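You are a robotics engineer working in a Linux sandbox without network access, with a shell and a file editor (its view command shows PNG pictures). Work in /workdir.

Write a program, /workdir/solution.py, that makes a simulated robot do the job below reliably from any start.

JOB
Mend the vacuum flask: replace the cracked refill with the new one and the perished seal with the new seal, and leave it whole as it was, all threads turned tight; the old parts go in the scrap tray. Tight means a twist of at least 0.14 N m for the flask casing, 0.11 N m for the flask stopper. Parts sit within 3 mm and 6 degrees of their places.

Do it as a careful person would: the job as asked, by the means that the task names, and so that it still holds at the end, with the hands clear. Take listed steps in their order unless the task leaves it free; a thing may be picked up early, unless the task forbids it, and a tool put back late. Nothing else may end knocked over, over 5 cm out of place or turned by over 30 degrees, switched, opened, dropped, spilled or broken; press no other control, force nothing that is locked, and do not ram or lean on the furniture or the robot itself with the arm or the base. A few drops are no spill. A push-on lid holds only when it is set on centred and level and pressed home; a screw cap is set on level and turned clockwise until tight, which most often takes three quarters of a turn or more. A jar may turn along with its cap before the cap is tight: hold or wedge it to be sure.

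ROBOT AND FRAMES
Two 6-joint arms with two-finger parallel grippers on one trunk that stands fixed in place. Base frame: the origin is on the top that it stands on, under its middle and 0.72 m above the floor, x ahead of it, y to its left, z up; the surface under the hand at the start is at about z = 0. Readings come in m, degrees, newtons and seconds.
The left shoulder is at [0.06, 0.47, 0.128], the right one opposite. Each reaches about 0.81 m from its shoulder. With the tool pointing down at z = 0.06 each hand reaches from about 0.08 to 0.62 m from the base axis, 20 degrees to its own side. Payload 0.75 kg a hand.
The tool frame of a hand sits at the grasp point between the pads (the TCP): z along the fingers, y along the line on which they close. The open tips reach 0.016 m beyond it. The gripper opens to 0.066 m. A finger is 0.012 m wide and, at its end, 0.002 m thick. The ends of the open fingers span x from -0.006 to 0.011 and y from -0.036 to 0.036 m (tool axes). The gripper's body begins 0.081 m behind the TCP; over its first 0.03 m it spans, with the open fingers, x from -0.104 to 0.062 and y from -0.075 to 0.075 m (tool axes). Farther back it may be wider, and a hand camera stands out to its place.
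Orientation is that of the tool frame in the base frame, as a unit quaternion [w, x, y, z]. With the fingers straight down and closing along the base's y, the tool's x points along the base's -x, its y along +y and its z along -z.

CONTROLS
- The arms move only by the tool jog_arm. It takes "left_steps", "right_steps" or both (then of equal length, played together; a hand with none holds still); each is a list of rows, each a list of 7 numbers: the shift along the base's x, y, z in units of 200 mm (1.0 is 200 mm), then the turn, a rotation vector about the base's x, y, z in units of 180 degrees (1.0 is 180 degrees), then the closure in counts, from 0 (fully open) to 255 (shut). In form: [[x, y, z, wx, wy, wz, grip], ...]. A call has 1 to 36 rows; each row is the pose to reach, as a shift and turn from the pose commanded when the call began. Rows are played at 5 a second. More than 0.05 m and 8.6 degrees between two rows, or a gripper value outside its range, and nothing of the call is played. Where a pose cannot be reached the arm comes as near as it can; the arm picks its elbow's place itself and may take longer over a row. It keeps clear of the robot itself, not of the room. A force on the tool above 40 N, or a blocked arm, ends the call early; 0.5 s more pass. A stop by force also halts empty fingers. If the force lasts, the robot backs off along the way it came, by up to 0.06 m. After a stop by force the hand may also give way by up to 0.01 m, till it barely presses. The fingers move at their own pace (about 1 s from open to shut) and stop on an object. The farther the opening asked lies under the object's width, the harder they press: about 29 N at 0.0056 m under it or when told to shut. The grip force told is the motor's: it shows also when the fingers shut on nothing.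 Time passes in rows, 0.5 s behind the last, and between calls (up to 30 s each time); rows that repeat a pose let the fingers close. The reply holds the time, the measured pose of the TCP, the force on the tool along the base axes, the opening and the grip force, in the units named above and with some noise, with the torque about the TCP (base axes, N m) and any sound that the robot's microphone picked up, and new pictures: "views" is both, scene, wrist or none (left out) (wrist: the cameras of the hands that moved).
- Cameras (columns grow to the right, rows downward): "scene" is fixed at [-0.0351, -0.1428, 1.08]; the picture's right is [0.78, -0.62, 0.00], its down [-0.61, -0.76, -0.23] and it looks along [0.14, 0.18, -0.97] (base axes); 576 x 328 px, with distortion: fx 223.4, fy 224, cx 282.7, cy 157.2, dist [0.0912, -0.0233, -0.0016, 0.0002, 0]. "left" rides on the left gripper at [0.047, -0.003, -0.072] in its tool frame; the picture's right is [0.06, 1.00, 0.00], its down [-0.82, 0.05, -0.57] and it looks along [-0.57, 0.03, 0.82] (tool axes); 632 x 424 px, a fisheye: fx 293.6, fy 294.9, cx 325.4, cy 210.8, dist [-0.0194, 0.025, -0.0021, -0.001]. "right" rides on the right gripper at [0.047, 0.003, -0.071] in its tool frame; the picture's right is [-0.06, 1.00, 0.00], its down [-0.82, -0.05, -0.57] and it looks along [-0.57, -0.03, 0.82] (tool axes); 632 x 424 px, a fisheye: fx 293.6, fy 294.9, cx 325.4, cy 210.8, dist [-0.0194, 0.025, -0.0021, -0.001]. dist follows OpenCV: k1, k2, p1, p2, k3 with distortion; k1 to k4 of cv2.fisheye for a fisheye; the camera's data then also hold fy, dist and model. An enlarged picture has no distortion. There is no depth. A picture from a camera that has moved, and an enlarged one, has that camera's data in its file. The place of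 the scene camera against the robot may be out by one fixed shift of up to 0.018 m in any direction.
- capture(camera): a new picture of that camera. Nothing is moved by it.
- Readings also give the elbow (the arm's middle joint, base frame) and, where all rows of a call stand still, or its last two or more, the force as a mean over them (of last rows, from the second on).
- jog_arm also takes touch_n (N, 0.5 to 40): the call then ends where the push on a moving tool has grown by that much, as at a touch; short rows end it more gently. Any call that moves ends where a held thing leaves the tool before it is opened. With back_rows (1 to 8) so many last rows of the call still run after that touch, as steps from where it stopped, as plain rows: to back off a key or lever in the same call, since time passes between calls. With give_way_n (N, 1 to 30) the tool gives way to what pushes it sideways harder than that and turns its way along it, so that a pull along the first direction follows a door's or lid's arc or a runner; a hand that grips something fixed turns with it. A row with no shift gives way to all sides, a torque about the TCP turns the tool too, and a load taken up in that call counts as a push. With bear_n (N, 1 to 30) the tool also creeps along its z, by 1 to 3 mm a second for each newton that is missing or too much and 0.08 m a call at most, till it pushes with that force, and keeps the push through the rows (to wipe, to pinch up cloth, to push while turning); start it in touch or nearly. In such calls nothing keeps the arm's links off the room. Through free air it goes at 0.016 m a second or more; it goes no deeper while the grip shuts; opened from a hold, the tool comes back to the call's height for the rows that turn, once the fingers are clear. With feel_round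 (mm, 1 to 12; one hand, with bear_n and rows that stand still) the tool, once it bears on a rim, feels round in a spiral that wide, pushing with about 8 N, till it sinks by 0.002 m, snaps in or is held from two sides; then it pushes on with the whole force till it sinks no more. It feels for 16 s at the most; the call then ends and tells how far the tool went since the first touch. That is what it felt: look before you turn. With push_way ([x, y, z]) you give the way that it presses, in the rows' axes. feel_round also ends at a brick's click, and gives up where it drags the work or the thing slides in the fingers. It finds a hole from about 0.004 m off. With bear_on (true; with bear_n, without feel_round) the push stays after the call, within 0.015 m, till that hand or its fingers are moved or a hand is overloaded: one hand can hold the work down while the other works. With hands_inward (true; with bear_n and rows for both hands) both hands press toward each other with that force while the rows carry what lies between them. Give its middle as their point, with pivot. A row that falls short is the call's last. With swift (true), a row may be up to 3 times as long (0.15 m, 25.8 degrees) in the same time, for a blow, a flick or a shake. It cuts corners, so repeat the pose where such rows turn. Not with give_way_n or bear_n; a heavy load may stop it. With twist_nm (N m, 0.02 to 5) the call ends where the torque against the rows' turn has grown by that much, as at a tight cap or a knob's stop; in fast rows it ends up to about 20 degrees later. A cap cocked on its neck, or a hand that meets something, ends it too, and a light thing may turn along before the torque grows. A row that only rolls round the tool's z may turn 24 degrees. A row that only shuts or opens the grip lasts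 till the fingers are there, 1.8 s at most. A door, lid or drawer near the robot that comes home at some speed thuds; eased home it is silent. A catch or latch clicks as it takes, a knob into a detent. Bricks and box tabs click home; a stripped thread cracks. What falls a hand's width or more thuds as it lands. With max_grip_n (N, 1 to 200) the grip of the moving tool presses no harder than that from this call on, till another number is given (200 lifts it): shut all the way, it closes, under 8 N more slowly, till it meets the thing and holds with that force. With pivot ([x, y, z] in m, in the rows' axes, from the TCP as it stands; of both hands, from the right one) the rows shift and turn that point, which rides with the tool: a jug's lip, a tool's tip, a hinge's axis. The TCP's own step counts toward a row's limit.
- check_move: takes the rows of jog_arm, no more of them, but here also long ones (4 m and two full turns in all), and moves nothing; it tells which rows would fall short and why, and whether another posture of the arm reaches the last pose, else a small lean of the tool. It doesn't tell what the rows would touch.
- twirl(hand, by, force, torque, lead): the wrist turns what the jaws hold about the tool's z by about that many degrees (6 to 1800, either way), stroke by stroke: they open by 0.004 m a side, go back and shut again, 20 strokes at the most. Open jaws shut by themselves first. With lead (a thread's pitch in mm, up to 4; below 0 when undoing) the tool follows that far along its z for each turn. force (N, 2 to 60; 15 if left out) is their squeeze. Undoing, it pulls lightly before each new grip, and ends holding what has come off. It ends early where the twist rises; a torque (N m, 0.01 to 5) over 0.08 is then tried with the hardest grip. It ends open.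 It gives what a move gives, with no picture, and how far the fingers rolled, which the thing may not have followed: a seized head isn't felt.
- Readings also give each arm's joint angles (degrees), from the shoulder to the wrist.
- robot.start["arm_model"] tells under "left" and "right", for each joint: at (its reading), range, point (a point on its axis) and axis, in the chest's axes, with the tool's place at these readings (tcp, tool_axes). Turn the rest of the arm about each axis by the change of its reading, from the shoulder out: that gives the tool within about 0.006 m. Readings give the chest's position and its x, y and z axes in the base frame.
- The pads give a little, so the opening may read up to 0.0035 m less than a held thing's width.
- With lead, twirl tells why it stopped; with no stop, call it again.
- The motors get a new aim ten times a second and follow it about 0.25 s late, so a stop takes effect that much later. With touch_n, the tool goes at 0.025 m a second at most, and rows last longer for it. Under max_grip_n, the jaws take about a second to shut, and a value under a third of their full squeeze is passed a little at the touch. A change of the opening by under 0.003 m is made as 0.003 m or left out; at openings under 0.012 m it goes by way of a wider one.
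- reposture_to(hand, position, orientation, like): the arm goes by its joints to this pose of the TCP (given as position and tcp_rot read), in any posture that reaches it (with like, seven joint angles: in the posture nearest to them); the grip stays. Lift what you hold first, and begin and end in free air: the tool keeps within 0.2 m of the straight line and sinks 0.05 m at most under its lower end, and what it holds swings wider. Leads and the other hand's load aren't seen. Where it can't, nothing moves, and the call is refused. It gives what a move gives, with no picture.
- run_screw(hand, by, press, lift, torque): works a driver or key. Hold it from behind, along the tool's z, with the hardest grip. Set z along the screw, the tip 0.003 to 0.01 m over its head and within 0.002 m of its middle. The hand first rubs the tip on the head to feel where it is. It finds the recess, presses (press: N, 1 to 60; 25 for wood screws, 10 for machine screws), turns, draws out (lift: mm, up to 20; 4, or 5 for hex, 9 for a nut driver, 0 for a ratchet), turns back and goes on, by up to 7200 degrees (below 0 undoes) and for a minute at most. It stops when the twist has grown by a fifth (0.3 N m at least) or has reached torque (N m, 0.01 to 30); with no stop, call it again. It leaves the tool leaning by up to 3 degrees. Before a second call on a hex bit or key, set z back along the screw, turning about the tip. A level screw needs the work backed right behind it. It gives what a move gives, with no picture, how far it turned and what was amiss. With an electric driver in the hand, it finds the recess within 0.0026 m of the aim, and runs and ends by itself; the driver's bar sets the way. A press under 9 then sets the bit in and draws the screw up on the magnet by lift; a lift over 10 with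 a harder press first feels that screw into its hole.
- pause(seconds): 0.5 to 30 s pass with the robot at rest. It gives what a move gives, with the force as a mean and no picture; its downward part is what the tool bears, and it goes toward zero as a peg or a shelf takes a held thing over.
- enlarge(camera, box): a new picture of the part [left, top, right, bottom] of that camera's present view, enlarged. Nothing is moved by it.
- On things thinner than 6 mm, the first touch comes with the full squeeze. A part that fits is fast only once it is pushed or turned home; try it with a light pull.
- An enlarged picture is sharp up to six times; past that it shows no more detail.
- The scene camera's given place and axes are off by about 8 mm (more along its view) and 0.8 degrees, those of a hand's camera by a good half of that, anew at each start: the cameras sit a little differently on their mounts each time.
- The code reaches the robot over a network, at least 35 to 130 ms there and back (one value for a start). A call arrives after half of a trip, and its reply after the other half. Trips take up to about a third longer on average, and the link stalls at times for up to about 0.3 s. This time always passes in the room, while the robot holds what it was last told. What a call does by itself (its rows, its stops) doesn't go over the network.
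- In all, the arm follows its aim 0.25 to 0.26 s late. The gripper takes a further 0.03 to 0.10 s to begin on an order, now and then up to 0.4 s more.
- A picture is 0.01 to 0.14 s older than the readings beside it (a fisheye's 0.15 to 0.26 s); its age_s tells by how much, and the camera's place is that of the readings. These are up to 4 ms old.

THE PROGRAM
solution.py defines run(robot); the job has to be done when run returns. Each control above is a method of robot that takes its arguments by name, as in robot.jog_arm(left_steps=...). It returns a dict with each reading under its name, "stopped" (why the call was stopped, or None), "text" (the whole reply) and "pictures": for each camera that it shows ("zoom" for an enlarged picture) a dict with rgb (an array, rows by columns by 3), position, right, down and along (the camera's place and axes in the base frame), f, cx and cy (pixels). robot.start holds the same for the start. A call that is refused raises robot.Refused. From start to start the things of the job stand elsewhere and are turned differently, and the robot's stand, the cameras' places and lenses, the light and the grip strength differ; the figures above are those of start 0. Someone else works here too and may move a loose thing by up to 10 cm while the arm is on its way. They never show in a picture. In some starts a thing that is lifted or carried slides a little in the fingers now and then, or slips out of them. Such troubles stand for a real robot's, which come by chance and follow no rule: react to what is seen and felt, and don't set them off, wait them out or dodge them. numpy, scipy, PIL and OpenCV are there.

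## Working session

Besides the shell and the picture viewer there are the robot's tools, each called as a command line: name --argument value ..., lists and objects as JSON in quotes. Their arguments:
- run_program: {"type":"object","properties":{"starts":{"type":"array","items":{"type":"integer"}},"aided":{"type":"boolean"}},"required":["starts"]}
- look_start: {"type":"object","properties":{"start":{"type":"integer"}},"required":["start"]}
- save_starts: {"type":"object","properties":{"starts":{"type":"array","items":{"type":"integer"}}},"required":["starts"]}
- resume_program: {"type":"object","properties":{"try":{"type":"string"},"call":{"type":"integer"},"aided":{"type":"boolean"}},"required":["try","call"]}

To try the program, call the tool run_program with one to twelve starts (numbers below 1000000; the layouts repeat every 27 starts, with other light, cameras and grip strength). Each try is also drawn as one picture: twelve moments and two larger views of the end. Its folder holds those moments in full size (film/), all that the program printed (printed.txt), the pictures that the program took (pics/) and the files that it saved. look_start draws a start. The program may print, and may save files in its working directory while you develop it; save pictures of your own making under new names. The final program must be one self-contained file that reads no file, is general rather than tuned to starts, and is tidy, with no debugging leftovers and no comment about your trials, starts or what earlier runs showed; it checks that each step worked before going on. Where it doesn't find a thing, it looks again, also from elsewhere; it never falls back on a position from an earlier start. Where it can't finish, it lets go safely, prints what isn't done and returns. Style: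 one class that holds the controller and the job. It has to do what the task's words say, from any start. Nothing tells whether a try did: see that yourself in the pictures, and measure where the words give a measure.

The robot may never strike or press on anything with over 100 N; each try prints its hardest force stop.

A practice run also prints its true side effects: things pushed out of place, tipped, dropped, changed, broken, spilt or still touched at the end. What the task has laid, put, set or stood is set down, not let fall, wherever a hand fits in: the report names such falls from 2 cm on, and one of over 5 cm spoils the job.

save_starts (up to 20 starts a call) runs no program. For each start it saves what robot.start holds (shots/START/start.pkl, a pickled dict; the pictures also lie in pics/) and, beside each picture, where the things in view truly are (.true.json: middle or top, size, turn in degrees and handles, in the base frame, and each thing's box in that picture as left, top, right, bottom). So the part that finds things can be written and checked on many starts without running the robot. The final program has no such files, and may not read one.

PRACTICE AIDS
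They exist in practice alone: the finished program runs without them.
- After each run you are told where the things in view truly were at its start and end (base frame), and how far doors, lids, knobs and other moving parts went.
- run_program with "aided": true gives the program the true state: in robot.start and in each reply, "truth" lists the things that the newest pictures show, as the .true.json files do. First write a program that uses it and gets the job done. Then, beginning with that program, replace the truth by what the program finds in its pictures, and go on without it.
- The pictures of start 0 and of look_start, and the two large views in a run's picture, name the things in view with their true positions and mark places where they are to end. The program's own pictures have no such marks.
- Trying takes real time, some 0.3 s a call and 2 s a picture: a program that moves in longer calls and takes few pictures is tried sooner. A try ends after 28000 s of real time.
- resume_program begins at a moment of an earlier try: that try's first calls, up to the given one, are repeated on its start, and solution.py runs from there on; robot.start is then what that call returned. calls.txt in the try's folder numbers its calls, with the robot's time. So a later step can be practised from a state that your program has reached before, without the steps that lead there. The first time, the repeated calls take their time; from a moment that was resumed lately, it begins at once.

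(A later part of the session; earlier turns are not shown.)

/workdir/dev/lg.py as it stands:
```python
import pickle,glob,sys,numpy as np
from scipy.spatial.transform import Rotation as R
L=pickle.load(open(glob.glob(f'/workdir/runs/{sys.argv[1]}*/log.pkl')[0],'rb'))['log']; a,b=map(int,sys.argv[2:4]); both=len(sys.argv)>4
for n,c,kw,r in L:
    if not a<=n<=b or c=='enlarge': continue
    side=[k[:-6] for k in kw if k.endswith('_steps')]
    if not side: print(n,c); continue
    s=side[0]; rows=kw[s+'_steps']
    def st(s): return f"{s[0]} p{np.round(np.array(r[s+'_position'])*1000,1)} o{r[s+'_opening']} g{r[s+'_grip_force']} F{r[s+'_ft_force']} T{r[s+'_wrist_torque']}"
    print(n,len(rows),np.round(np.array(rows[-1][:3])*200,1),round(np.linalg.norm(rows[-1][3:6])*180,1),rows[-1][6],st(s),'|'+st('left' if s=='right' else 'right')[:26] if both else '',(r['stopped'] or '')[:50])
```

```bash
cd /workdir; sed -n 300,570p src/e_ctrl.py
```

```text
        raise RuntimeError(f"the {hand.side} arm finds no way to turn its wrist over")

    # ---- Looking ----

    def close_up(self, hand, points, margin=0.012):
        """An enlarged picture round these points."""
        self.call("pause", seconds=0.5)
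        lens = self.fresh_view(hand, hand.lens)
        pixels = project(lens, (points[:, None] + margin * np.vstack([np.eye(3), -np.eye(3)])).reshape(-1, 3))
        size = np.array(lens.rgb.shape[1::-1])
        box = np.r_[np.clip(pixels.min(0), 0, size - 40), np.clip(pixels.max(0), 40, size)]
        picture = self.call("enlarge", camera=hand.side, box=[int(edge) for edge in box])["pictures"]["zoom"]
        return self.fresh_view(hand, picture)

    def find_own_fingers(self, hand):
        """Learns how the camera sits on the hand."""
        view = make_view(self.call("enlarge", camera=hand.side, box=[130, 60, 520, 320])["pictures"]["zoom"])
        view.eye, view.axes = CAMERA_AT[hand.side], CAMERA_AXES[hand.side]
        tips, share = find_fingertips(view, self.opening(hand))
        if share > 0.5:
            hand.tips_seen = (tips - view.eye) @ view.axes
        return share > 0.5

    def put(self, thing, place, spread=0.005):
        """Notes that a thing now stands at about this place."""
        thing.place[:], thing.standing = place, True
        self.doubt[thing.slots] = self.doubt[:, thing.slots] = 0
        self.doubt[thing.slots, thing.slots] = np.array([spread, spread, 0.0003]) ** 2

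    def inspect(self, view, thing):
        """Fits an upright thing to a view; if it is there, its place and the arm's errors are corrected by that."""
        hand, top = view.hand, thing.place + UP * thing.shape.height
        self.place_view(view)
        moved, hand.last_look = np.abs(view.joints - hand.last_look).max(), view.joints
        self.doubt[hand.slots, hand.slots] += ERROR_DRIFT ** 2 * min(1.0, 0.05 + moved)
        effect = np.zeros((6, len(self.belief)))
        effect[:3, thing.slots] = np.eye(3)
        for slot, change in zip(hand.slots, 1e-4 * np.eye(12)):
            eye, axes = self.camera(hand, view.joints, hand.errors + change)
            turn = turn_between(view.axes, axes)
            effect[:, slot] = -1e4 * np.r_[eye - view.eye + np.cross(turn, top - view.eye), turn]
        expected = effect @ self.doubt @ effect.T
        found = match(view, thing.shape, thing.place, UP, expected + loosely(0.001, 0.3))
        self.debug_fit(view, thing, found)
        if found.share < 0.6:
            return False
        miss = np.r_[found.top - top, np.cross(UP, found.axis)[:2]]
        weight = np.linalg.inv((expected + found.doubt * (1 + (4 * (1 - found.share)) ** 4))[:5, :5])
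        surprise = miss @ weight @ miss
        self.debug_surprise(surprise)
        if surprise > 25:
            return False
        gain = self.doubt @ effect[:5].T @ weight
        self.belief += gain @ miss
        self.doubt -= gain @ effect[:5] @ self.doubt
        self.doubt = (self.doubt + self.doubt.T) / 2
        return True

    def shows(self, view, thing):
        """How much of a thing's outline lies free in a view."""
        points = outline(Record(**{**vars(view), "screens": []}), thing.shape, thing.place, UP)[0]
        ends = thing.place + np.outer([0, thing.shape.height], UP)
        if len(points) < 20 or not in_sight(Record(**{**vars(view), "screens": []}), ends).all():
            return 0.0
        rays = points[:, None] + (view.eye - points)[:, None] * np.linspace(0.02, 0.9, 30)[:, None]
        return float((in_sight(view, points) & (self.room_at(rays, [thing], False).min(1) > 0)).mean())

    def study(self, thing, views):
        """Inspects a thing in those views that show it well; tells in how many it was found."""
        good = [view for view in views if self.shows(view, thing) > 0.7]
        count = sum(self.inspect(view, thing) for view in sorted(good, key=lambda view: unit(view.eye - thing.place)[2]))
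        for view in views:
            self.place_view(view)
        return count

    def possible_places(self, thing):
        """The cells of the map where a thing may have got to."""
        points = map_points(0.01)
        reach = np.min([apart(points, shoulder) for shoulder in SHOULDER.values()], 0)
        allowed = (self.room_at(points) > 0.5 * thing.shape.radius) & (ring_mean(self.bare, 0.035, 0.06) > 0.4)
        if thing is self.old_refill or thing is self.old_seal:
            allowed |= gap_to_tray(self.tray, points) < 0
        return allowed & (reach > 0.11) & (reach < 0.6)

    def ground(self, place):
        """The point of the table, or of the tray's floor, under a place."""
        return np.r_[place[:2], TRAY_FLOOR if self.tray is not None and gap_to_tray(self.tray, place) < 0 else 0.0]

    def locate(self, thing, views):
        """Searches the views for a standing thing: of the likeliest places it takes the one that most views confirm."""
        thing.standing = False
        before, best = (self.belief.copy(), self.doubt.copy()), (0, None, None)
        for place, merit in peaks(likeness(views, thing.shape) * self.possible_places(thing), 3):
            self.debug_peak(thing, place, merit)
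            if merit > 0.06:
                self.put(thing, self.ground(place), 0.004 if self.flask.standing else 0.02)
                tried = merit * self.study(thing, views), self.belief.copy(), self.doubt.copy()
                best = tried if tried[0] > best[0] else best
                self.belief[:], self.doubt[:] = before
        thing.standing = best[0] > 0
        if thing.standing:
            self.belief[:], self.doubt[:] = best[1:]
        for view in views:
            self.place_view(view)
        return thing.standing

    def locate_fallen(self, thing, views):
        """Searches the views for a long part that lies on its side."""
        shape, bearings, fits = thing.shape, np.arange(0, 180, 6), []
        merits = rectangles(merged(views, "warm", shape.radius), (shape.height, 2 * shape.radius), bearings)
        for place, merit in peaks(merits.max(0) * self.possible_places(thing), 3):
            middle, along = self.ground(place) + shape.radius * UP, toward(on_map(bearings[merits.argmax(0)], place))
            self.debug_peak(thing, place, merit)
            for view in sorted(views, key=lambda view: np.linalg.norm(view.eye - middle))[:4 if merit > 0.2 else 0]:
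                if in_sight(view, middle + np.outer([-0.5, 0, 0.5], along * shape.height)).all():
                    fits += [match(view, shape, middle - axis * shape.height / 2, axis, loosely(0.008, 4))
                             for axis in (along, -along)]
        fits = [fit for fit in fits if fit.share > 0.6]
        self.debug_fallen(thing, fits)
        if fits:
            thing.lying = max(fits, key=lambda fit: fit.share)
            thing.place[:] = self.ground(thing.lying.base + thing.lying.axis * shape.height / 2)
        return bool(fits)

    def map_bare_table(self):
        bare = sum(from_above(view, "table", 0.0)[0] > 0.5 for view in self.overviews) > 0
        patches = cv2.connectedComponents((ring_mean(bare, 0, 0.012) > 0.9).astype(np.uint8))[1]
        self.bare = ring_mean(patches == 1 + np.bincount(patches.ravel(), minlength=2)[1:].argmax(), 0, 0.012) > 0.02

    def behind_flask(self):
        """The cells of the map that the overviews would show, were the flask not in the way."""
        hidden, shown = np.zeros((2,) + MAP_SHAPE, bool)
        points = map_points()
        for view in self.overviews if self.flask.standing else ():
            rays = points + (view.eye - points) * np.linspace(0, FLASK.height / view.eye[2], 8)[:, None, None, None]
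            seen, blocked = from_above(view, "table", 0.0)[1], apart(rays, self.flask.place).min(0) < FLASK.radius + 0.015
            hidden, shown = hidden | seen & blocked, shown | seen & ~blocked
        return hidden & ~shown

    def map_table(self):
        """Maps where the table has been seen bare; whatever else stands on it is kept clear of."""
        self.map_bare_table()
        bare = self.bare
        table = np.zeros(MAP_SHAPE, np.uint8)
        cv2.fillConvexPoly(table, cv2.convexHull(cv2.findNonZero(bare.astype(np.uint8))), 1)
        self.off_table = MAP_CELL * cv2.distanceTransform(table, cv2.DIST_L2, 5)
        self.tray = self.clutter = None
        self.tray = find_tray(self.overviews, self.off_table > 0.05)
        points = map_points()
        known = (self.room_at(points) < 0.02) | self.behind_flask()
        for shoulder in SHOULDER.values():
            known |= (np.abs(points - shoulder + [0.04, 0, 0])[..., :2] < [0.16, 0.125]).all(-1)
        unknown = (self.off_table > 0) & ~bare & ~known
        unknown = ring_mean(ring_mean(unknown, 0, 0.032) > 0.97, 0, 0.045) * unknown > 0.01
        self.clutter = MAP_CELL * cv2.distanceTransform((~unknown).astype(np.uint8), cv2.DIST_L2, 5)

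    def take_stock(self):
        """Finds everything in the overviews taken so far."""
        middle = grid(np.arange(0, 0.25, 0.01), np.arange(-0.35, 0.35, 0.01)).reshape(-1, 3)
        for hand in self.hands:
            views = [view for view in self.overviews if view.hand is hand]
            for view in views:
                view.table_colour = usual_colour(views, middle)
        self.map_bare_table()
        self.locate(self.flask, self.overviews)
        self.map_table()
        self.locate(self.seal, self.overviews)
        self.locate(self.refill, self.overviews)

    def measure(self, hand, thing):
        """Looks closely at a standing thing; true if it is where it is expected, and its place is then exact."""
        ends = thing.place + np.outer([0, thing.shape.height], UP)
        view = self.close_up(hand, ends, thing.shape.radius + 0.01)
        if self.inspect(view, thing):
            return True
        before = self.belief.copy(), self.doubt.copy()
        self.put(thing, thing.place, 0.008)
        self.doubt[hand.slots, hand.slots] += (0.4 * ERROR_SIZE) ** 2
        if self.inspect(view, thing):
            return True
        self.belief[:], self.doubt[:] = before
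        return False

    def sight_load(self, viewer, carrier, length):
        """Looks at the lower end of a held part to learn how it sits in the fingers; true if it was seen."""
        load, (base, axis) = carrier.load, self.load_pose(carrier)
        view = self.close_up(viewer, base + np.outer([-0.008, length], axis), load.shape.radius + 0.008)
        if viewer is carrier:
            view.screens.pop()
        for spread in (0.002, 0.006):
            found = match(view, load.shape, *self.load_pose(carrier), loosely(spread, 700 * spread))
            self.debug_load(view, carrier, found)
            if found.share > 0.65:
                self.hold(carrier, load.thing, found.base, found.axis, square=viewer is carrier)
                return True
        return False

    def sight_slid_load(self, hand):
        """Tries all the ways that a long part may have slid down between the pads and swung about them."""
        view, load, (point, axes) = self.overview(hand), hand.load, self.pose(hand)
        view.screens.pop()
        image = smoothed(view.rgb, 3.0)
        poses = [(point + swing @ (load.base - slide * load.axis), swing @ load.axis)
                 for swing in axes @ about(1, np.radians(np.arange(-96, 97, 4))) for slide in np.arange(-0.01, 0.065, 0.005)]
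        poses.sort(key=lambda pose: -outline_contrast(view, image, load.shape, *pose, 7))
        found = max((match(view, load.shape, *pose, loosely(0.003, 2.5)) for pose in poses[:8]), key=lambda fit: fit.share)
        self.debug_load(view, hand, found)
        if found.share > 0.55:
            self.hold(hand, load.thing, found.base, found.axis, square=True)

    def casing_height(self):
        """How high over the base of the held foot the holder's camera shows the red of the casing to begin."""
        view = self.close_up(self.holder, self.held_foot() + np.outer([0.01, 0.05], UP), 0.035)
        base, heights = self.held_foot(), np.arange(0.012, 0.05, 0.0001)
        wall = base + CASING.radius * toward(bearing_of(view.eye - base) + np.arange(-30, 31, 3))[:, None] + np.outer(heights, UP)
        red, green, _ = np.moveaxis(sample(view.rgb.astype(np.float32), project(view, wall)), -1, 0)
        redness = np.median(red - green, 0)
        return heights[np.cumsum(max(0.4 * redness.max(), 8) - redness).argmax()]

    def casing_middle(self):
        """Where the worker, with its fingers round the casing on the foot, sees its axis at the height of the grip."""
        base = self.flask.place + 0.027 * UP
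        view = self.close_up(self.worker, base + np.outer([0, CASING.grip], UP), CASING.radius + 0.008)
        found = match(view, CASING, base, UP, loosely(0.003, 1.5))
        self.debug_middle(view, found)
        base, axis = (found.base, found.axis) if found.share > 0.6 else (base, UP)
        return base + axis * (FLASK.grip - base[2])

    def overview(self, hand):
        """A whole picture, with the colour that the table has in it once that has been mapped."""
        self.call("pause", seconds=0.5)
        view = self.fresh_view(hand, self.call("capture", camera=hand.side)["pictures"][hand.side])
        if self.bare is not None:
            points = map_points()[self.bare][::7]
            points = points[in_sight(view, points)]
            nearest = points[np.argsort(apart(points, view.eye))[:1500]]
            view.table_colour = usual_colour([view], nearest) if len(nearest) else self.overviews[0].table_colour
        return view

    def survey(self, hand, stations):
        """Takes a picture from each station that the hand is free to go to."""
        mirror, views = 1 if hand.side == "left" else -1, []
        for x, y, bearing, dip in stations:
            pose = np.array([x, y * mirror, SAFE_HEIGHT]), attitude(bearing * mirror, dip)
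            if self.clearance(hand, self.solve(hand, *pose), load=hand.load) > 0.01:
                self.travel(hand, *pose)
                views.append(self.overview(hand))
        return views

    def search(self, hand, thing):
        """Looks for a thing that is not where it was: from round its last place, then from farther off."""
        print(f"Looking for the {thing.name}.")
        self.rise(hand, thing.shape.height + 0.04)
        thing.standing, thing.lying, views = False, None, []
        bearings = bearing_of(thing.place - SHOULDER[hand.side]) + np.arange(-120, 121, 15)
        points, axes = thing.place * [1, 1, 0] + SAFE_HEIGHT * UP - 0.1 * toward(bearings), attitude(bearings)
        risks = self.risk(hand, points, axes) + 0.001 * np.abs(bearings - bearings.mean())
        while len(views) < 3 and risks.min() < 1:
            best = risks.argmin()
            self.travel(hand, points[best], axes[best])
            views.append(self.overview(hand))
            risks[np.abs(bearings - bearings[best]) < 50] = np.inf
        for stations in ([], STATIONS, MORE_STATIONS):
            views += self.survey(hand, stations)
            if views and (self.locate(thing, views) or thing.shape.height > 0.1 and self.locate_fallen(thing, views)):
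                return
        raise RuntimeError(f"the {thing.name} can't be found")
```

```bash
cd /workdir; cat src/f_plan.py; cat dev/t_drop.py; ls runs/047_start11; cat runs/047_start11/out.txt 2>/dev/null | head -80; cat dev/m2.sh dev/o.sh dev/m.sh
```

```text
    # ---- Planning ----

    def risk(self, hand, points, axes, **options):
        """The risk of poses: that of their least clearance, and more for awkward postures."""
        joints = self.solve(hand, points, axes)
        near_limit = np.maximum(1 - np.minimum(joints - JOINT_LOW, JOINT_HIGH - joints).min(-1) / 0.1, 0)
        straight_wrist = np.maximum(1 - np.abs(joints[..., 4]) / 0.26, 0)
        behind_post = (points[..., 0] < 0) & (points[..., 1] * SHOULDER[hand.side][1] < 0)
        risk = risk_of(self.clearance(hand, joints, **options)) + near_limit ** 2 + 10 * straight_wrist ** 2
        return np.nan_to_num(risk + 100 * behind_post, nan=1e6)

    @staticmethod
    def way_in(thing, axes):
        """The places of the pinch for a first look at a standing thing, for a close one, and for the grip."""
        shape = thing.shape
        grip = thing.place + UP * shape.grip + axes @ shape.aside
        over = grip + UP * (shape.height - shape.grip + shape.aside[2] + HOVER)
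        return over + 0.015 * UP + shape.stand_back * np.cross(UP, axes[..., 1]), over, grip

    def plan_pick(self, hand, thing, dips=(90,), ignore=(), others=None):
        """The attitude in which the hand best looks at a thing from above and takes it, with its risk."""
        offsets, slopes = np.array([(offset, dip) for dip in dips for offset in
                                    (range(-180, 180, 10) if dip == 90 else range(-30, 31, 10))]).T
        bearings = bearing_of(thing.place - SHOULDER[hand.side]) + offsets + 180 * (slopes > 90)
        axes = attitude(bearings, slopes)
        risks = self.risk(hand, np.stack(self.way_in(thing, axes)), axes, ignore=[thing, *ignore], others=others).max(0)
        best = np.argmin(risks + 4e-4 * np.abs(offsets) + 0.01 * (90 - slopes))
        return Record(axes=axes[best], dip=slopes[best], risk=risks[best] + 0.01 * (max(dips) - slopes[best]))

    def reach_of(self, hand, points):
        return apart(points, SHOULDER[hand.side])

    def free_spots(self, thing):
        """Places on the table where a thing can stand."""
        spots, radius = map_points()[::6, ::6].reshape(-1, 3), thing.shape.radius
        return spots[(on_map(self.off_table, spots) > radius + 0.015) & (self.room_at(spots + 0.005 * UP, [thing]) > radius + 0.025)]

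    def poses_at_work(self, spot, bearing):
        """Per hand, the places of the pinch and the attitudes that the work on a spot takes."""
        holds = [(spot + UP * hold.height + toward(bearing) * (hold.past - back), attitude(bearing, hold.dip))
                 for hold in (FOOT_HOLD, REFILL_HOLD) for back in (0, 0.05)]
        turns = [(spot + UP * height + 0 * toward(bearing), attitude(bearing + 180 + roll))
                 for height, roll in ((FLASK.grip, -STROKE / 2), (FLASK.grip, STROKE / 2), (FLASK.grip, 0), (LIFTED, 0))]
        return [(hand, *map(np.array, zip(*poses))) for hand, poses in ((self.holder, holds), (self.worker, turns))]

    def waiting_risks(self, work):
        """By name, for the parts that wait on the table: the risk that they are in the way or hard to take in their turn."""
        holder, worker = (self.balls(hand, self.solve(hand, points, axes))
                          for hand, points, axes in self.poses_at_work(work.spot, work.bearing))
        reserved = np.vstack([*holder, *worker])
        waiting = [thing for thing in (self.refill, self.seal, self.casing) if thing.standing]
        return {thing.name: self.plan_pick(self.worker, thing, ignore=waiting[:k], others=holder[0]).risk + risk_of(
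                    (gap_to_cylinder(reserved[:, :3], thing.place, thing.shape.radius, thing.shape.height) - reserved[:, 3]).min())
                for k, thing in enumerate(waiting)}

    def choose_work_spot(self):
        """Where the flask is best worked on, and from which bearing the holder comes."""
        start = self.flask.place.copy()
        spots = self.free_spots(self.flask)
        spots = np.vstack([start, spots[(self.reach_of(self.worker, spots) < 0.45) & (self.reach_of(self.holder, spots) < 0.76)]])
        offsets = np.arange(-52.5, 53, 7.5)
        bearings = bearing_of(spots - SHOULDER[self.holder.side])[:, None] + offsets
        poses = self.poses_at_work(spots[:, None], bearings)
        cleared, as_it_is = (sum(self.risk(*pose, ignore=ignore, others=[]).max(0) for pose in poses)
                             for ignore in (self.things, [self.flask]))
        carrying = np.r_[0, 0.4 * MOVING_RISK + 0.3 * np.linalg.norm(spots[1:] - start, axis=1)]
        cleared += carrying[:, None] + 0.004 * np.abs(offsets)
        least = np.minimum(as_it_is + carrying[:, None] + 0.004 * np.abs(offsets), cleared + MOVING_RISK)
        best = Record(risk=np.inf)
        for k in np.argsort(least.min(1))[:250]:
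            if least[k].min() >= best.risk:
                break
            work = Record(spot=spots[k], bearing=bearings[k, least[k].argmin()], risk=cleared[k, least[k].argmin()])
            self.flask.place[:] = work.spot
            risks = self.waiting_risks(work)
            work.risk += sum(min(risks[thing.name], self.moving_risk(thing)) for thing in (self.refill, self.seal))
            best = min(best, work, key=lambda choice: choice.risk)
        self.flask.place[:] = start
        return best

    def moving_risk(self, thing):
        return MOVING_RISK + self.plan_pick(self.worker, thing, ANY_DIP, others=[]).risk

    def choose_spot(self, hand, thing, near, dip, rate, good=0.0):
        """The nearest free spot for a thing whose risk, for the hand and by the given rating, is about good."""
        spots, before = self.free_spots(thing), (thing.place.copy(), thing.standing)
        spots = spots[self.reach_of(hand, spots) < (0.55 if dip == 90 else 0.7)]
        best, thing.standing = Record(risk=np.inf), True
        for spot in spots[np.argsort(np.linalg.norm(spots - near, axis=1))][:600]:
            thing.place[:] = spot
            plan = self.plan_pick(hand, thing, [dip])
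            if plan.risk < best.risk - 0.03:
                plan.risk, plan.spot = plan.risk + rate(), spot
                best = plan if plan.risk < best.risk - 0.03 else best
            if best.risk < good + 0.06:
                break
        thing.place[:], thing.standing = before
        return best

    def plan_tray(self, aside, turn, dip):
        """The holder's best attitude over a spot so far beside the tray's long axis, about so far turned from it."""
        spot = self.tray.place + aside * toward(self.tray.bearing + 90) + TRAY_FLOOR * UP
        offsets = np.array([0, 8, -8, 16, -16] * 2)
        axes = attitude(self.tray.bearing + turn + offsets + np.repeat([0, 180], 5), dip)
        risks = self.risk(self.holder, spot + 0.05 * UP + np.zeros((10, 3)), axes, others=[]) + 0.01 * np.abs(offsets)
        return Record(spot=spot, axes=axes[risks.argmin()], risk=risks.min())
def main(s):
    s.load('046_start11','unscrew_casing'); s.n=243
    FAULTS.append(dict(name='casing',when=lambda s,h,b:b[2]>0.12))
    FAULTS.append(dict(name='casing',when=lambda s,h,b:apart(b,s.flask.place)>0.075))
    global UNTIL; UNTIL='park_casing'
    with_faults(s); s.mend()
calls.txt
film
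film.png
fit264.jpg
fit293.jpg
fit311.jpg
log.pkl
more.txt
out.txt
pics
printed.txt
snap256.jpg
solution.py
   [249] FAULT dropped casing at [ 325.1 -169.2  123.2]
   T flask casing [0.329, -0.169, 0.109] yaw -109.0 tilt 0 [0.03, 0.188]
   T flask cup [0.329, -0.169, 0.185] yaw -109.0 tilt 0 [0.161, 0.209]
>> park_casing: the held thing left the tool
   [250] at play < nudge < glide < go_straight < lift_off < put_aside < park_casing
>> The casing has left the right hand.
   [256] stage casing [0.9  0.36]
>> park_casing: a hand has lost the flask
   [277] at stroke < unscrew_casing < park_casing
   [293] fit r CASING 0.60 off [-8.3 -1.1 -1.5] tilt [-0.3  1.2]
   !! [300] jog_arm ['stopped in row 4 (right hand): the force on the tool passed its limit at 48 N (the readings are from after the']
>> park_casing: stopped in row 4 (right hand): the force on the tool passed its limit at 48 N (the readings are from after the stop); the commanded pose is now the measured one
   [300] at play < play < nudge < glide < go_straight < reach_round < swing_back < stroke < unscrew_casing < park_casing
>> park_casing: a hand has lost the flask
   [331] at stroke < unscrew_casing < park_casing
|  | calls 339 t 428.7
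#!/bin/bash
# detailed log between call numbers
cd /workdir; python3 - "$@" <<'P'
import sys,re,glob
run,a,b=sys.argv[1],int(sys.argv[2]),int(sys.argv[3]); T=len(sys.argv)>4; n=0; tb=False
for l in open(glob.glob(f'runs/{run}/more.txt')[0]):
    m=re.search(r'\[(\d+)\]',l[:16])
    if m: n=int(m.group(1)); tb=False
    if l.startswith('Traceback'): tb=True
    if a<=n<=b and not tb and 'peak' not in l and (T or not l.startswith('   T ')): print(l.rstrip()[:170])
P
#!/bin/bash
# brief logs of a batch
cd /workdir; for d in runs/$1_start*; do echo "#### ${d##*/}"; grep -v "^>> The \(casing is tight\|flask is mended\)\|surprise" $d/out.txt | cut -c1-${2:-170}; done
#!/bin/bash
cd /workdir; cat src/*.py dev/dbg.py "$@" > solution.py; python3 -m pyflakes solution.py 2>/dev/null; python3 -c "import ast;ast.parse(open('/workdir/solution.py').read())"
```

```bash
cd /workdir; cat dev/dbg.py; python3 dev/lg.py 047_start11 243 339 b | cut -c1-170 | head -120
```

```text
import pickle, os, time, traceback
np.set_printoptions(precision=4, suppress=True, linewidth=200)
OUT=open('out.txt','w'); LOG=open('more.txt','w')
def say(*a): print(*a,file=OUT,flush=True); note(*a)
_print=print
def note(*a): _print(*a,file=LOG,flush=True)
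def print(*a,file=None,flush=False):
    if file is None: _print(*a); _print('>>',*a,file=OUT,flush=True); note('>>',*a)
    else: _print(*a,file=file,flush=True)
def mm(v): return (np.asarray(v)*1000).round(1)
SHAPES=dict(FLASK=FLASK,CASING=CASING,REFILL=REFILL,NEW_SEAL=NEW_SEAL,OLD_SEAL=OLD_SEAL,SEALED=SEALED,UNSEALED=UNSEALED,FOOT=FOOT)
for _k,_v in SHAPES.items(): _v.key=_k
class Dbg(FlaskMender):
    skip=()
    def __init__(s,robot):
        s.n=0; s.k=0; s.truth={}; s.log=[]; s.fits=[]; s.quiet=False; s.was={}
        if 'left' not in (robot.start.get('pictures') or {}) or 'right' not in robot.start['pictures']: robot.start['pictures']=pickle.load(open('/workdir/shots/0/start.pkl','rb'))['pictures']
        super().__init__(robot); s.note(robot.start)
    def note(s,r):
        for t in r.get('truth') or []:
            if 'centre' in t:
                n=t['name']; old=s.truth.get(n); s.truth[n]=t
                if old and np.linalg.norm(np.subtract(old['centre'],t['centre']))>0.012 and not any(h.load and apart(s.pose(h)[0],np.array(t['centre']))<0.05 for h in s.hands): (say if n in('flask foot','scrap tray') or old['foot_top_z'][0]<0.003 else note)(f'   ~~ [{s.n}] {n} moved',old['centre'],t['centre'],'tilt',t['tilt'])
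    def call(s,control,**kw):
        s.n+=1
        try: r=super().call(control,**kw)
        except s.robot.Refused as e: say(f'   !! [{s.n}] REFUSED',control,str(e)[:300]); raise
        s.note(r); s.log.append((s.n,control,kw,{k:v for k,v in r.items() if k not in('pictures','text')}))
        odd=[x[:110] for x in r['text'].split('\n') if not x.startswith(('left_','right_','chest','time_s','left joints','right joints','truth','stops so far')) and 'times; it has' not in x and x.strip() and x!='taken']
        if odd: (note if 'torque grew' in odd[0] and len(odd)==1 else say)(f'   !! [{s.n}]',control,odd)
        return r
    def show(s,h,tag='',out=say):
        L=s.reading; p,R=s.pose(h); n=h.side
        out(f"[{s.n}] {tag} {n[0]} p={mm(p)} z={np.degrees(R[:2,2]).round(1)} F={L[n+'_ft_force']} T={L[n+'_wrist_torque']} o={L[n+'_opening']} gf={L[n+'_grip_force']}")
    def tr(s,*names,out=say):
        for n,t in s.truth.items():
            if any(a in n for a in names) and 'carton' not in n: out('   T',n,t['centre'],'yaw',t['yaw'],'tilt',t['tilt'],t['foot_top_z'])
    def snap(s,h,tag=None):
        s.call('pause',seconds=0.5); r=s.call('capture',camera=h if isinstance(h,str) else h.side); rgb=list(r['pictures'].values())[0]['rgb']
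        cv2.imwrite(f'snap{s.n:03d}{tag or ""}.jpg',cv2.cvtColor(rgb,cv2.COLOR_RGB2BGR))
    def keep(s,h,points,margin,tag):
        v=s.close_up(h,np.array(points),margin); cv2.imwrite(f'snap{s.n:03d}{tag}.jpg',cv2.cvtColor(v.rgb,cv2.COLOR_RGB2BGR)); s.fits.append(dict(name=tag,n=s.n,view=plain(v),truth=dict(s.truth))); return v
    def plan_route(s,hand,goal,ignore=()):
        c,g=super().plan_route(hand,goal,ignore)
        if g<0.008: (say if g<-0.005 else note)(f'   [{s.n}] route {hand.side} gap {g*1000:.0f} to',mm(s.pose(hand,goal)[0]))
        return c,g
    def travel(s,hand,point,axes,*a,**k):
        r=super().travel(hand,point,axes,*a,**k); d=np.degrees(s.joints(hand)-s.solve(hand,point,axes))
        if np.abs(d).max()>6: say(f'   [{s.n}] travel ended off',d.round(0),'at',np.degrees(s.joints(hand)).round(0))
        return r
    def casing_height(s):
        h=super().casing_height(); note(f'   [{s.n}] casing edge {h*1000:.1f}'); return h
    def grip(s,h,width,force=200):
        super().grip(h,width,force)
        if not width: s.show(h,'grip',note)
    def push_down(s,h,point,*a,**k):
        r=super().push_down(h,point,*a,**k); s.show(h,f'pushed {r} off {mm(s.pose(h)[0]-point)}',note); return r
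    def press_top(s,*a):
        r=super().press_top(*a); note(f'   [{s.n}] proud',mm(r)); return r
    def overview(s,h):
        v=super().overview(h); s.lastview=v
        if s.worker: s.fits.append(dict(name='over',n=s.n,view=plain(v),truth=dict(s.truth))); cv2.imwrite(f'snap{s.n:03d}.jpg',cv2.cvtColor(v.rgb,cv2.COLOR_RGB2BGR))
        return v
    def debug_tray(s,n):
        t=s.truth.get('scrap tray'); (say if n>30 else note)(f'   [{s.n}] tray bare {n:.0f} err',t and (mm(s.tray.place[:2]-t['centre'][:2]),(s.tray.bearing-t['yaw'])%180-90))
    def debug_middle(s,view,found):
        m=found.base+found.axis*(FLASK.grip-found.base[2]); (say if found.share<0.65 else note)(f'   [{s.n}] middle {found.share:.2f} off',mm(m-s.flask.place)[:2],'base z',mm(found.base[2]),'tilt',np.degrees(found.axis[:2]).round(1),'hand',mm(s.pose(s.worker)[0]-m))
    def debug_neck(s,base,axis): note(f'   [{s.n}] on neck',mm(base-s.flask.place-SEAL_SEAT*UP),np.degrees(axis[:2]).round(1)); s.tr('new seal','new refill',out=note)
    def debug_stage(s,view,thing,shares):
        (note if shares[0]>shares[1]+0.15 and thing is s.seal else say)(f'   [{s.n}] stage {thing.name}',np.round(shares,2)); cv2.imwrite(f'snap{s.n:03d}.jpg',cv2.cvtColor(view.rgb,cv2.COLOR_RGB2BGR))
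    def debug_fallen(s,thing,fits): say(f'   [{s.n}] fallen',[(round(f.share,2),mm(f.base+f.axis*thing.shape.height/2).round().tolist(),round(bearing_of(f.axis))) for f in fits])
    def debug_twists(s,t): note('   twists',t)
    def debug_trouble(s):
        note(traceback.format_exc()); say(f'   [{s.n}] at',' < '.join(f.name for f in traceback.extract_tb(__import__('sys').exc_info()[2])[:0:-1] if f.name!='require'))
        for h in s.hands: s.show(h,out=note)
        s.tr('flask','refill','seal',out=note); s.troubles=getattr(s,'troubles',0)+1
        if s.troubles>MAXTROUBLE: raise KeyboardInterrupt
    def debug_peak(s,thing,place,merit): note(f'   peak {thing.name}',mm(place),round(merit,2))
    def debug_surprise(s,x):
        if x>12 and not s.quiet: (say if x>25 else note)(f'      [{s.n}] surprise {x:.0f}')
    def debug_fit(s,view,thing,found,shape=None):
        s.quiet=view.fisheye is not None
        if s.quiet: return
        s.k+=1; im=cv2.cvtColor(view.rgb,cv2.COLOR_RGB2BGR).copy(); shape=shape or thing.shape
        for p in project(view,outline(view,shape,found.base,found.axis)[0]): cv2.circle(im,(int(p[0]*8),int(p[1]*8)),9,(0,255,0),-1,cv2.LINE_AA,3)
        cv2.imwrite(f'fit{s.n:03d}.jpg',im); h=shape.height
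        (say if found.share<0.66 else note)(f'   [{s.n}] fit {view.hand.side[0]} {shape.key} {found.share:.2f} off',mm(found.base+found.axis*h-thing.place-UP*h),'tilt',np.degrees(found.axis[:2]).round(1))
        s.fits.append(dict(name=shape.key,n=s.n,view=plain(view),base=found.base,axis=found.axis,place=thing.place.copy(),truth=dict(s.truth)))
    def debug_load(s,view,carrier,found):
        b,a=s.load_pose(carrier); shape=carrier.load.shape; im=cv2.cvtColor(view.rgb,cv2.COLOR_RGB2BGR).copy()
        for p in project(view,outline(view,shape,found.base,found.axis)[0]): cv2.circle(im,(int(p[0]*8),int(p[1]*8)),9,(0,255,0),-1,cv2.LINE_AA,3)
        cv2.imwrite(f'fit{s.n:03d}.jpg',im)
        (say if found.share<0.7 or np.linalg.norm(found.base-b)>0.004 else note)(f'   [{s.n}] load {view.hand.side[0]} sees {shape.key} {found.share:.2f} off',mm(found.base-b),'tilt',np.degrees(found.axis[:2]).round(1),'was',np.degrees(a[:2]).round(1))
        s.fits.append(dict(name='load'+shape.key,n=s.n,view=plain(view),base=found.base,axis=found.axis,place=b,truth=dict(s.truth)))
    def save(s,name):
        d={k:v for k,v in vars(s).items() if k not in('robot','log','fits','reading','skip','lastview','troubles')}
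        pickle.dump(d,open(f'state_{name}.pkl','wb')); note(f'== saved {name} at call {s.n} t={s.reading["time_s"]}'); s.marks=getattr(s,'marks',[])+[f'{name[:14]} {s.n}']
    def load(s,run,name):
        import glob
        vars(s).update(pickle.load(open(glob.glob(f'/workdir/runs/{run}*/state_{name}.pkl')[0],'rb'))); s.marks=[]
        for h in s.hands:
            h.errors=s.belief[h.slots[0]:h.slots[-1]+1]
            if h.load: h.load.shape=SHAPES[h.load.shape.key]
        for t in s.things: t.place=s.belief[t.slots[0]:t.slots[-1]+1]; t.shape=SHAPES[t.shape.key]; t.stage=dict((a,c) for a,b,c in THINGS)[t.name]; t.lying=getattr(t,'lying',None)
        if s.work and not hasattr(s.work,'side'): s.work.side=1
        for v in s.overviews:
            if not hasattr(v,'table_colour'): v.table_colour=v.hand.table_colour
        s.skip=name
    def attempt(s,step):
        if s.skip:
            if step.__name__==s.skip: s.skip=()
            return True
        r=super().attempt(step)
        if r: s.save(step.__name__); s.tr('flask','refill','seal',out=note)
        if step.__name__==UNTIL: raise KeyboardInterrupt
        return r
    def dump(s): pickle.dump(dict(log=s.log,fits=s.fits),open('log.pkl','wb')); say('| '+', '.join(getattr(s,'marks',[])),'| calls',s.n,'t',s.reading['time_s'])
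def plain(v): return {k:(x.side if k=='hand' else None if k=='load' else x) for k,x in vars(v).items()}
MAXTROUBLE=4; UNTIL=None
def run(robot):
    s=Dbg(robot)
    try: main(s)
    except KeyboardInterrupt: pass
    except Exception: say(traceback.format_exc()[-900:])
    s.dump()
FAULTS=[]
def with_faults(s):
    """FAULTS: list of dict(name, when(s,hand,base), mode)"""
    orig=s.play
    def play(hand,poses,closure=None,**o):
        f=next((f for f in FAULTS if hand.load and hand.load.thing.name==f['name']),None)
        if f and closure is None and len(poses):
            q=s.joints(hand)
            for k,(p,a) in enumerate(poses):
                j=inverse(hand.side,p,a,q[3]); pt,ax=s.pose(hand,j); base=pt+ax@hand.load.base
                if f['when'](s,hand,base):
                    FAULTS.remove(f); tcp,axes=s.read_pose(hand); part=[x for pair in zip([(tcp,axes),*poses[:k+3]],poses[:k+3]) for x in poses_between(*pair,0.048,0.145)][-36:]
                    w=closure_for(min(WIDEST,s.opening(hand)+0.012))
                    rows=[[*((p-tcp)/0.2).tolist(),*(turn_between(axes,a)/np.pi).tolist(),SHUT if i<len(part)-3 else w] for i,(p,a) in enumerate(part)]
                    s.call('jog_arm',**{hand.side+'_steps':rows},views='none'); s.call('pause',seconds=1.0); orig(hand,[s.read_pose(hand)],SHUT)
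                    say(f'   [{s.n}] FAULT dropped {f["name"]} at',mm(base)); s.call('capture',camera='scene'); s.tr(f['name'].split()[-1],'cup')
                    raise RuntimeError('the held thing left the tool')
        return orig(hand,poses,closure,**o)
    s.play=play
244 3 [-0.4 -0.3 19.8] 0.2 255 r p[ 326.7 -166.9  185. ] o0.0605 g32.7 F[-0.6, -2.4, -3.8] T[0.11, -0.02, 0.01] |l p[ 320.4 -164.8   23. ]  
245 4 [-0.9 -0.8 23.8] 0.7 255 r p[ 327.  -166.5  206.1] o0.0605 g33.3 F[0.8, 0.6, -4.6] T[0.05, -0.11, -0.01] |l p[ 320.4 -164.8   23. ]  
246 4 [-1.7 -1.4 22.5] 0.6 255 r p[ 326.  -166.9  228.8] o0.0605 g32.8 F[0.8, 1.1, -2.4] T[0.08, -0.11, -0.01] |l p[ 320.3 -164.7   23. ]  
247 3 [-0.5 -0.8 16.9] 0.7 0 r p[ 324.4 -168.2  250.2] o0.0661 g0.1 F[-1.7, -0.7, -3.5] T[0.07, -0.11, -0.02] |l p[ 320.3 -164.7   23. ]  
248 pause
249 2 [0. 0. 0.] 0.0 255 r p[ 324.4 -168.1  253.4] o0.0 g24.9 F[1.4, 1.3, 0.4] T[-0.12, 0.07, 0.01] |l p[ 320.2 -164.7   23. ]  
250 capture
251 pause
252 2 [0. 0. 0.] 0.0 170 r p[ 324.5 -168.1  253.8] o0.022 g0.1 F[-1.6, -1.9, -2.8] T[0.11, -0.08, 0.01] |l p[ 320.1 -164.6   23. ]  
253 2 [0. 0. 0.] 0.0 0 r p[ 324.1 -168.3  254. ] o0.0661 g0.0 F[-0.8, -0.2, -0.1] T[0.03, 0.04, -0.01] |l p[ 320.  -164.6   23. ]  
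254 6 [ 21.  -21.3  13.4] 34.8 0 r p[ 344.2 -189.4  269.1] o0.0661 g0.1 F[-2.7, -2.1, -3.6] T[0.13, -0.07, 0.0] |l p[ 319.7 -164.3   23. ]  
255 pause
257 2 [0. 0. 0.] 0.0 0 r p[ 344.9 -189.6  269.3] o0.0661 g0.1 F[-1.3, -0.9, -1.8] T[-0.02, 0.03, -0.01] |l p[ 319.7 -164.3   23. ]  
258 pause
260 2 [  0.2   0.1 -13. ] 0.9 0 r p[ 345.9 -188.5  255.3] o0.0661 g0.1 F[3.6, 3.8, 3.0] T[-0.11, 0.05, 0.01] |l p[ 319.6 -164.3   23. ]  
261 2 [-23.8  21.6 -13.9] 0.5 0 r p[ 324.1 -167.8  239. ] o0.0661 g0.0 F[4.2, 3.9, 2.6] T[-0.08, 0.03, 0.01] |l p[ 319.6 -164.3   23. ]  
262 1 [ 0.2 -0.8  4.7] 0.4 0 r p[ 322.4 -167.5  241.3] o0.0661 g0.1 F[2.3, 2.4, 1.0] T[0.02, -0.12, -0.01] |l p[ 319.5 -164.3   23. ]  
263 pause
265 2 [0. 0. 0.] 0.0 0 r p[ 322.3 -167.6  241.7] o0.0661 g0.0 F[1.3, 2.1, -0.6] T[0.02, -0.06, -0.04] |l p[ 319.5 -164.3   23. ]  
266 1 [ 3.5  1.7 -5.6] 0.8 0 r p[ 322.6 -167.9  242.5] o0.0661 g0.0 F[-3.9, -4.4, -3.8] T[0.1, -0.08, 0.03] |l p[ 319.5 -164.3   23. ]  
267 1 [ 2.5  2.2 -1. ] 0.5 0 r p[ 324.6 -166.9  241.5] o0.0661 g0.1 F[-3.8, -3.0, -2.5] T[-0.05, 0.08, 0.0] |l p[ 319.4 -164.3   23. ]  
268 3 [ -2.1  -2.2 -14.1] 0.4 0 r p[ 326.4 -166.   222.2] o0.0661 g0.1 F[4.0, 5.0, 2.3] T[-0.07, 0.1, 0.0] |l p[ 319.4 -164.3   23. ]  
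269 3 [ -3.1   0.5 -13.9] 0.2 0 r p[ 324.2 -166.   208.2] o0.0661 g0.1 F[3.6, 3.7, 2.1] T[-0.09, 0.12, -0.05] |l p[ 319.4 -164.3   23. ]  
270 4 [  1.7  -0.6 -21.9] 1.2 0 r p[ 323.4 -166.4  195. ] o0.0661 g0.1 F[1.7, 1.2, 1.7] T[-0.06, 0.11, 0.0] |l p[ 319.3 -164.3   23. ]  
271 4 [  1.3  -0.  -20. ] 0.4 0 r p[ 323.9 -166.8  175.2] o0.0661 g0.0 F[0.3, -0.1, 2.4] T[-0.1, 0.11, -0.01] |l p[ 319.3 -164.3   23. ]  
272 3 [  0.8   0.5 -16.8] 0.4 0 r p[ 324.8 -165.9  159.2] o0.0661 g0.1 F[0.4, 0.8, 2.7] T[-0.12, 0.08, 0.03] |l p[ 319.3 -164.3   23. ]  
273 1 [-0.4 -3.2 -1.2] 0.1 255 l p[ 319.5 -165.2   22.8] o0.0609 g33.5 F[-1.4, 7.4, 5.5] T[-0.12, -0.11, -0.1] |r p[ 324.8 -165.9  159. ]  
274 pause
276 6 [ 0.3 -1.  -6.3] 34.9 0 r p[ 326.  -167.5  150.7] o0.0661 g0.0 F[1.4, 1.2, 1.7] T[-0.05, 0.11, -0.02] |l p[ 319.5 -165.5   22.8]  
277 14 [0. 0. 0.] 70.0 255 r p[ 335.4 -176.1  152.5] o0.0458 g32.8 F[2.3, -2.2, 3.3] T[-0.09, 0.18, -0.09] |l p[ 310.8 -170.1   25.1]  
278 pause
279 2 [0. 0. 0.] 0.0 0 r p[ 326.9 -168.5  152.1] o0.0658 g0.0 F[-0.2, 0.2, 1.5] T[0.04, -0.11, -0.04] |l p[ 311.6 -169.8   24.5]  
280 3 [24.7 -3.5 10.8] 0.3 0 r p[ 349.2 -173.4  158.8] o0.0658 g0.1 F[-3.8, -3.8, -1.3] T[0.08, -0.1, 0.03] |l p[ 311.6 -169.9   24.4]  
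281 3 [-0.6 -0.6 28.4] 0.8 0 r p[ 349.5 -172.5  177.9] o0.0658 g0.1 F[1.7, 1.9, -1.0] T[-0.1, 0.02, -0.02] |l p[ 311.7 -169.9   24.4]  
282 3 [-0.3 -1.2 26.7] 0.6 0 r p[ 350.9 -172.9  203.2] o0.0658 g0.0 F[1.6, -0.1, -2.5] T[0.14, -0.05, -0.02] |l p[ 311.7 -169.9   24.3]  
283 3 [-2.6 -0.1 24.3] 0.4 0 r p[ 348.9 -173.4  228.6] o0.0658 g0.1 F[0.4, 0.2, -4.0] T[0.09, -0.05, 0.01] |l p[ 311.8 -170.    24.2]  
284 2 [ 1.2  0.8 16.3] 1.3 0 r p[ 348.5 -173.2  254.3] o0.0658 g0.1 F[-4.1, -3.0, -3.4] T[0.05, -0.09, -0.01] |l p[ 311.8 -170.    24.2]  
285 2 [0. 0. 0.] 0.0 0 r p[ 348.6 -173.1  254.5] o0.0658 g0.1 F[-4.5, -4.3, -2.6] T[0.05, -0.14, -0.01] |l p[ 311.9 -170.    24.1]  
286 2 [0. 0. 0.] 0.0 0 r p[ 348.6 -173.   254.6] o0.0658 g0.2 F[-3.6, -3.8, -3.5] T[0.06, -0.1, -0.02] |l p[ 311.9 -170.    24.1]  
287 pause
289 6 [ -3.3 -16.    0.9] 34.8 0 r p[ 347.1 -185.7  250.5] o0.0658 g0.1 F[4.3, 4.1, 2.4] T[-0.01, 0.03, -0.02] |l p[ 312.2 -170.2   23.9]  
290 2 [-25.6  20.1  -9.8] 1.3 0 r p[ 321.5 -168.1  241.3] o0.0658 g0.0 F[3.5, 4.5, 1.9] T[-0.12, 0.09, -0.01] |l p[ 312.3 -170.2   23.8]  
291 1 [ 5.6  1.1 -4.1] 0.2 0 r p[ 323.6 -167.4  241. ] o0.0658 g0.1 F[-0.1, 1.6, 1.1] T[-0.12, 0.06, -0.02] |l p[ 312.3 -170.2   23.8]  
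292 pause
294 2 [0. 0. 0.] 0.0 0 r p[ 324.  -167.6  241. ] o0.0658 g0.2 F[0.7, 1.0, 0.9] T[-0.09, 0.02, -0.01] |l p[ 312.4 -170.2   23.7]  
295 1 [-11.   -2.5   2.3] 0.2 0 r p[ 316.2 -169.9  239.4] o0.0658 g0.1 F[3.6, 5.2, 2.7] T[-0.17, 0.06, 0.01] |l p[ 312.4 -170.2   23.6]  
296 1 [ 2.   2.4 -1.3] 0.6 0 r p[ 315.7 -169.8  240.7] o0.0658 g0.1 F[-2.7, -3.7, -3.2] T[0.06, -0.1, 0.03] |l p[ 312.5 -170.2   23.6]  
297 1 [ 1.5  0.8 -0.2] 0.4 0 r p[ 315.9 -169.6  241.2] o0.0658 g0.1 F[-2.3, -5.6, -2.5] T[0.0, 0.1, 0.01] |l p[ 312.5 -170.2   23.5]  
298 3 [ -0.9  -1.  -19.6] 0.6 0 r p[ 317.7 -168.1  227. ] o0.0658 g0.2 F[0.8, 0.7, 1.4] T[-0.09, 0.09, 0.0] |l p[ 312.5 -170.2   23.5]  
299 3 [ -2.9  -1.3 -14. ] 0.8 0 r p[ 317.  -170.3  227.2] o0.0658 g0.2 F[2.5, -0.1, 24.4] T[-0.75, 0.58, 0.02] |l p[ 312.4 -170.1   23.1]  
300 7 [ -0.1   1.8 -41.5] 3.5 0 r p[ 318.9 -171.6  227.8] o0.0658 g0.0 F[-1.5, -2.3, 2.5] T[-0.05, 0.04, 0.02] |l p[ 312.7 -170.    22.9]  stopped in row 4 (right hand): 
301 pause
302 2 [0. 0. 0.] 0.0 0 r p[ 319.  -171.8  228.3] o0.0658 g0.1 F[-0.3, -1.9, 0.1] T[0.02, 0.0, -0.02] |l p[ 312.7 -170.1   23. ]  
303 3 [ 0.3  0.3 25. ] 0.2 0 r p[ 317.8 -171.4  252. ] o0.0658 g0.0 F[-2.3, -5.0, -2.3] T[0.11, -0.07, 0.04] |l p[ 312.7 -170.1   23.1]  
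304 2 [0. 0. 0.] 0.0 0 r p[ 318.4 -171.3  252.6] o0.0658 g0.1 F[-2.7, -2.1, -2.9] T[0.07, -0.11, 0.03] |l p[ 312.7 -170.1   23.1]  
305 2 [0. 0. 0.] 0.0 0 r p[ 318.4 -171.2  252.8] o0.0658 g0.1 F[-3.1, -3.0, -2.9] T[0.08, -0.1, -0.03] |l p[ 312.7 -170.1   23. ]  
306 pause
308 2 [ 24.8 -18.2   3.6] 3.3 0 r p[ 341.2 -187.6  256.2] o0.0658 g0.1 F[-4.5, -4.3, -3.7] T[0.11, -0.04, 0.01] |l p[ 312.7 -170.1   23. ]  
309 2 [-21.2  20.3 -17.5] 0.9 0 r p[ 322.8 -167.7  242.5] o0.0658 g0.1 F[1.1, 0.5, 2.1] T[-0.1, 0.12, 0.03] |l p[ 312.7 -170.1   23. ]  
310 pause
312 2 [0. 0. 0.] 0.0 0 r p[ 322.6 -168.   241.7] o0.0658 g0.0 F[0.6, 0.6, 1.5] T[-0.05, 0.07, -0.01] |l p[ 312.7 -170.1   23. ]  
313 1 [-6.5 -5.   5.2] 0.8 0 r p[ 317.6 -171.2  238.6] o0.0658 g0.0 F[3.8, 5.2, 1.8] T[-0.12, 0.04, -0.03] |l p[ 312.7 -170.1   23. ]  
314 1 [-0.2 -0.9  3.1] 0.9 0 r p[ 316.5 -171.7  241.2] o0.0658 g0.1 F[3.7, 6.1, 1.6] T[-0.1, 0.04, 0.03] |l p[ 312.7 -170.1   23. ]  
315 3 [  0.6  -0.4 -16.5] 0.5 0 r p[ 316.8 -173.4  226. ] o0.0658 g0.1 F[3.9, 4.6, 3.0] T[-0.08, 0.12, 0.02] |l p[ 312.7 -170.1   23. ]  
316 4 [ -0.4   3.5 -23. ] 1.1 0 r p[ 316.  -171.2  211.6] o0.0658 g0.0 F[0.6, 0.3, 2.7] T[-0.14, 0.01, -0.02] |l p[ 312.7 -170.1   23. ]  
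317 4 [  1.7  -1.  -19.9] 1.0 0 r p[ 317.3 -171.6  191.9] o0.0658 g0.1 F[0.1, 0.2, 2.3] T[-0.06, 0.15, 0.01] |l p[ 312.7 -170.1   22.9]  
318 3 [ -0.6   0.4 -16.7] 0.7 0 r p[ 317.2 -171.6  175.2] o0.0658 g0.1 F[0.5, 0.3, 2.6] T[-0.1, 0.05, 0.01] |l p[ 312.7 -170.1   22.9]  
319 3 [  0.1   0.1 -16.6] 0.3 0 r p[ 316.8 -172.2  159.9] o0.0658 g0.0 F[-0.1, 0.6, 1.8] T[-0.09, 0.07, 0.03] |l p[ 312.7 -170.1   22.9]  
320 1 [ 0.4  0.7 -1.3] 0.5 0 r p[ 317.3 -171.6  157.8] o0.0658 g0.0 F[0.5, 0.4, 1.8] T[-0.08, 0.08, -0.01] |l p[ 312.7 -170.1   22.9]  
321 1 [8.5 5.7 5.8] 0.7 255 l p[ 313.  -169.    22.8] o0.0609 g33.1 F[1.4, -7.6, -1.3] T[0.03, 0.13, 0.13] |r p[ 317.3 -171.7  157.7]  
322 1 [ 0.  0. -3.] 0.0 255 l p[ 313.2 -168.7   22.7] o0.0609 g32.8 F[0.0, -3.5, 1.4] T[0.03, 0.05, 0.09] |r p[ 317.2 -171.7  157.5]  
323 1 [ 0.  0. -3.] 0.0 255 l p[ 313.3 -168.5   22.7] o0.0609 g32.9 F[-0.4, -4.4, 0.0] T[0.0, 0.06, 0.11] |r p[ 317.2 -171.8  157.3]  
324 1 [ 0.  0. -3.] 0.0 255 l p[ 313.7 -168.5   23.1] o0.0609 g33.3 F[-0.6, -2.1, -0.2] T[0.06, 0.06, 0.12] |r p[ 317.  -172.   157.2]  
325 1 [ 0.  0. -3.] 0.0 255 l p[ 314.1 -168.5   23.2] o0.0609 g33.0 F[-0.2, -0.4, 0.4] T[0.08, 0.04, 0.13] |r p[ 317. -172.  157.] o0. 
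326 1 [ 0.  0. -3.] 0.0 255 l p[ 314.  -168.8   22.9] o0.0609 g33.5 F[-2.0, 2.1, 2.8] T[0.12, 0.03, 0.07] |r p[ 317.  -172.   156.9]  
327 1 [ 0.  0. -3.] 0.0 255 l p[ 314.6 -169.6   23. ] o0.0609 g32.7 F[-1.7, 1.7, 5.5] T[0.19, 0.07, 0.14] |r p[ 317.  -172.   156.8]  
328 pause
330 6 [ 2.3  2.9 -3. ] 35.2 0 r p[ 318.2 -170.7  150.6] o0.0658 g0.0 F[-2.6, -2.8, -1.3] T[0.04, 0.03, -0.03] |l p[ 314.8 -169.6   22.5]  
331 14 [0. 0. 0.] 70.0 255 r p[ 329.9 -177.1  153.8] o0.0483 g33.1 F[3.1, -2.4, 3.5] T[-0.29, 0.08, -0.57] |l p[ 313.2 -170.9   24.9]  
332 pause
333 2 [0. 0. 0.] 0.0 0 r p[ 319.8 -168.7  152.9] o0.0661 g0.1 F[0.7, 0.1, 0.3] T[-0.02, -0.06, 0.0] |l p[ 313.9 -170.5   24.2]  
334 3 [25.2 -5.7  9.1] 0.2 0 r p[ 342.1 -174.3  159.2] o0.0661 g0.1 F[-4.3, -3.7, -2.7] T[0.1, -0.08, -0.01] |l p[ 314.  -170.4   24. ]  
335 3 [-0.6 -0.6 28.2] 0.8 0 r p[ 343.2 -174.7  178.3] o0.0661 g0.1 F[0.7, 0.3, -2.4] T[0.04, -0.09, -0.04] |l p[ 314.2 -170.3   23.8]  
336 3 [-2.   1.  26.5] 1.0 0 r p[ 343.4 -174.2  204.1] o0.0661 g0.0 F[0.6, -0.1, -2.3] T[0.11, -0.05, 0.0] |l p[ 314.4 -170.2   23.6]  
337 3 [-1.9  0.  23.6] 0.4 0 r p[ 342.4 -173.8  227. ] o0.0661 g0.0 F[1.1, 0.2, -3.1] T[0.06, -0.13, -0.03] |l p[ 314.6 -170.2   23.5]  
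338 2 [ 0.5  0.3 18. ] 1.1 0 r p[ 340.4 -173.7  254.4] o0.0661 g0.0 F[-4.1, -3.8, -2.3] T[0.12, -0.09, -0.01] |l p[ 314.7 -170.1   23.3]  
339 2 [0. 0. 0.] 0.0 0 r p[ 340.8 -173.4  254.7] o0.0661 g0.0 F[-3.4, -4.1, -2.3] T[0.11, -0.09, -0.04] |l p[ 314.8 -170.    23.2]  
```

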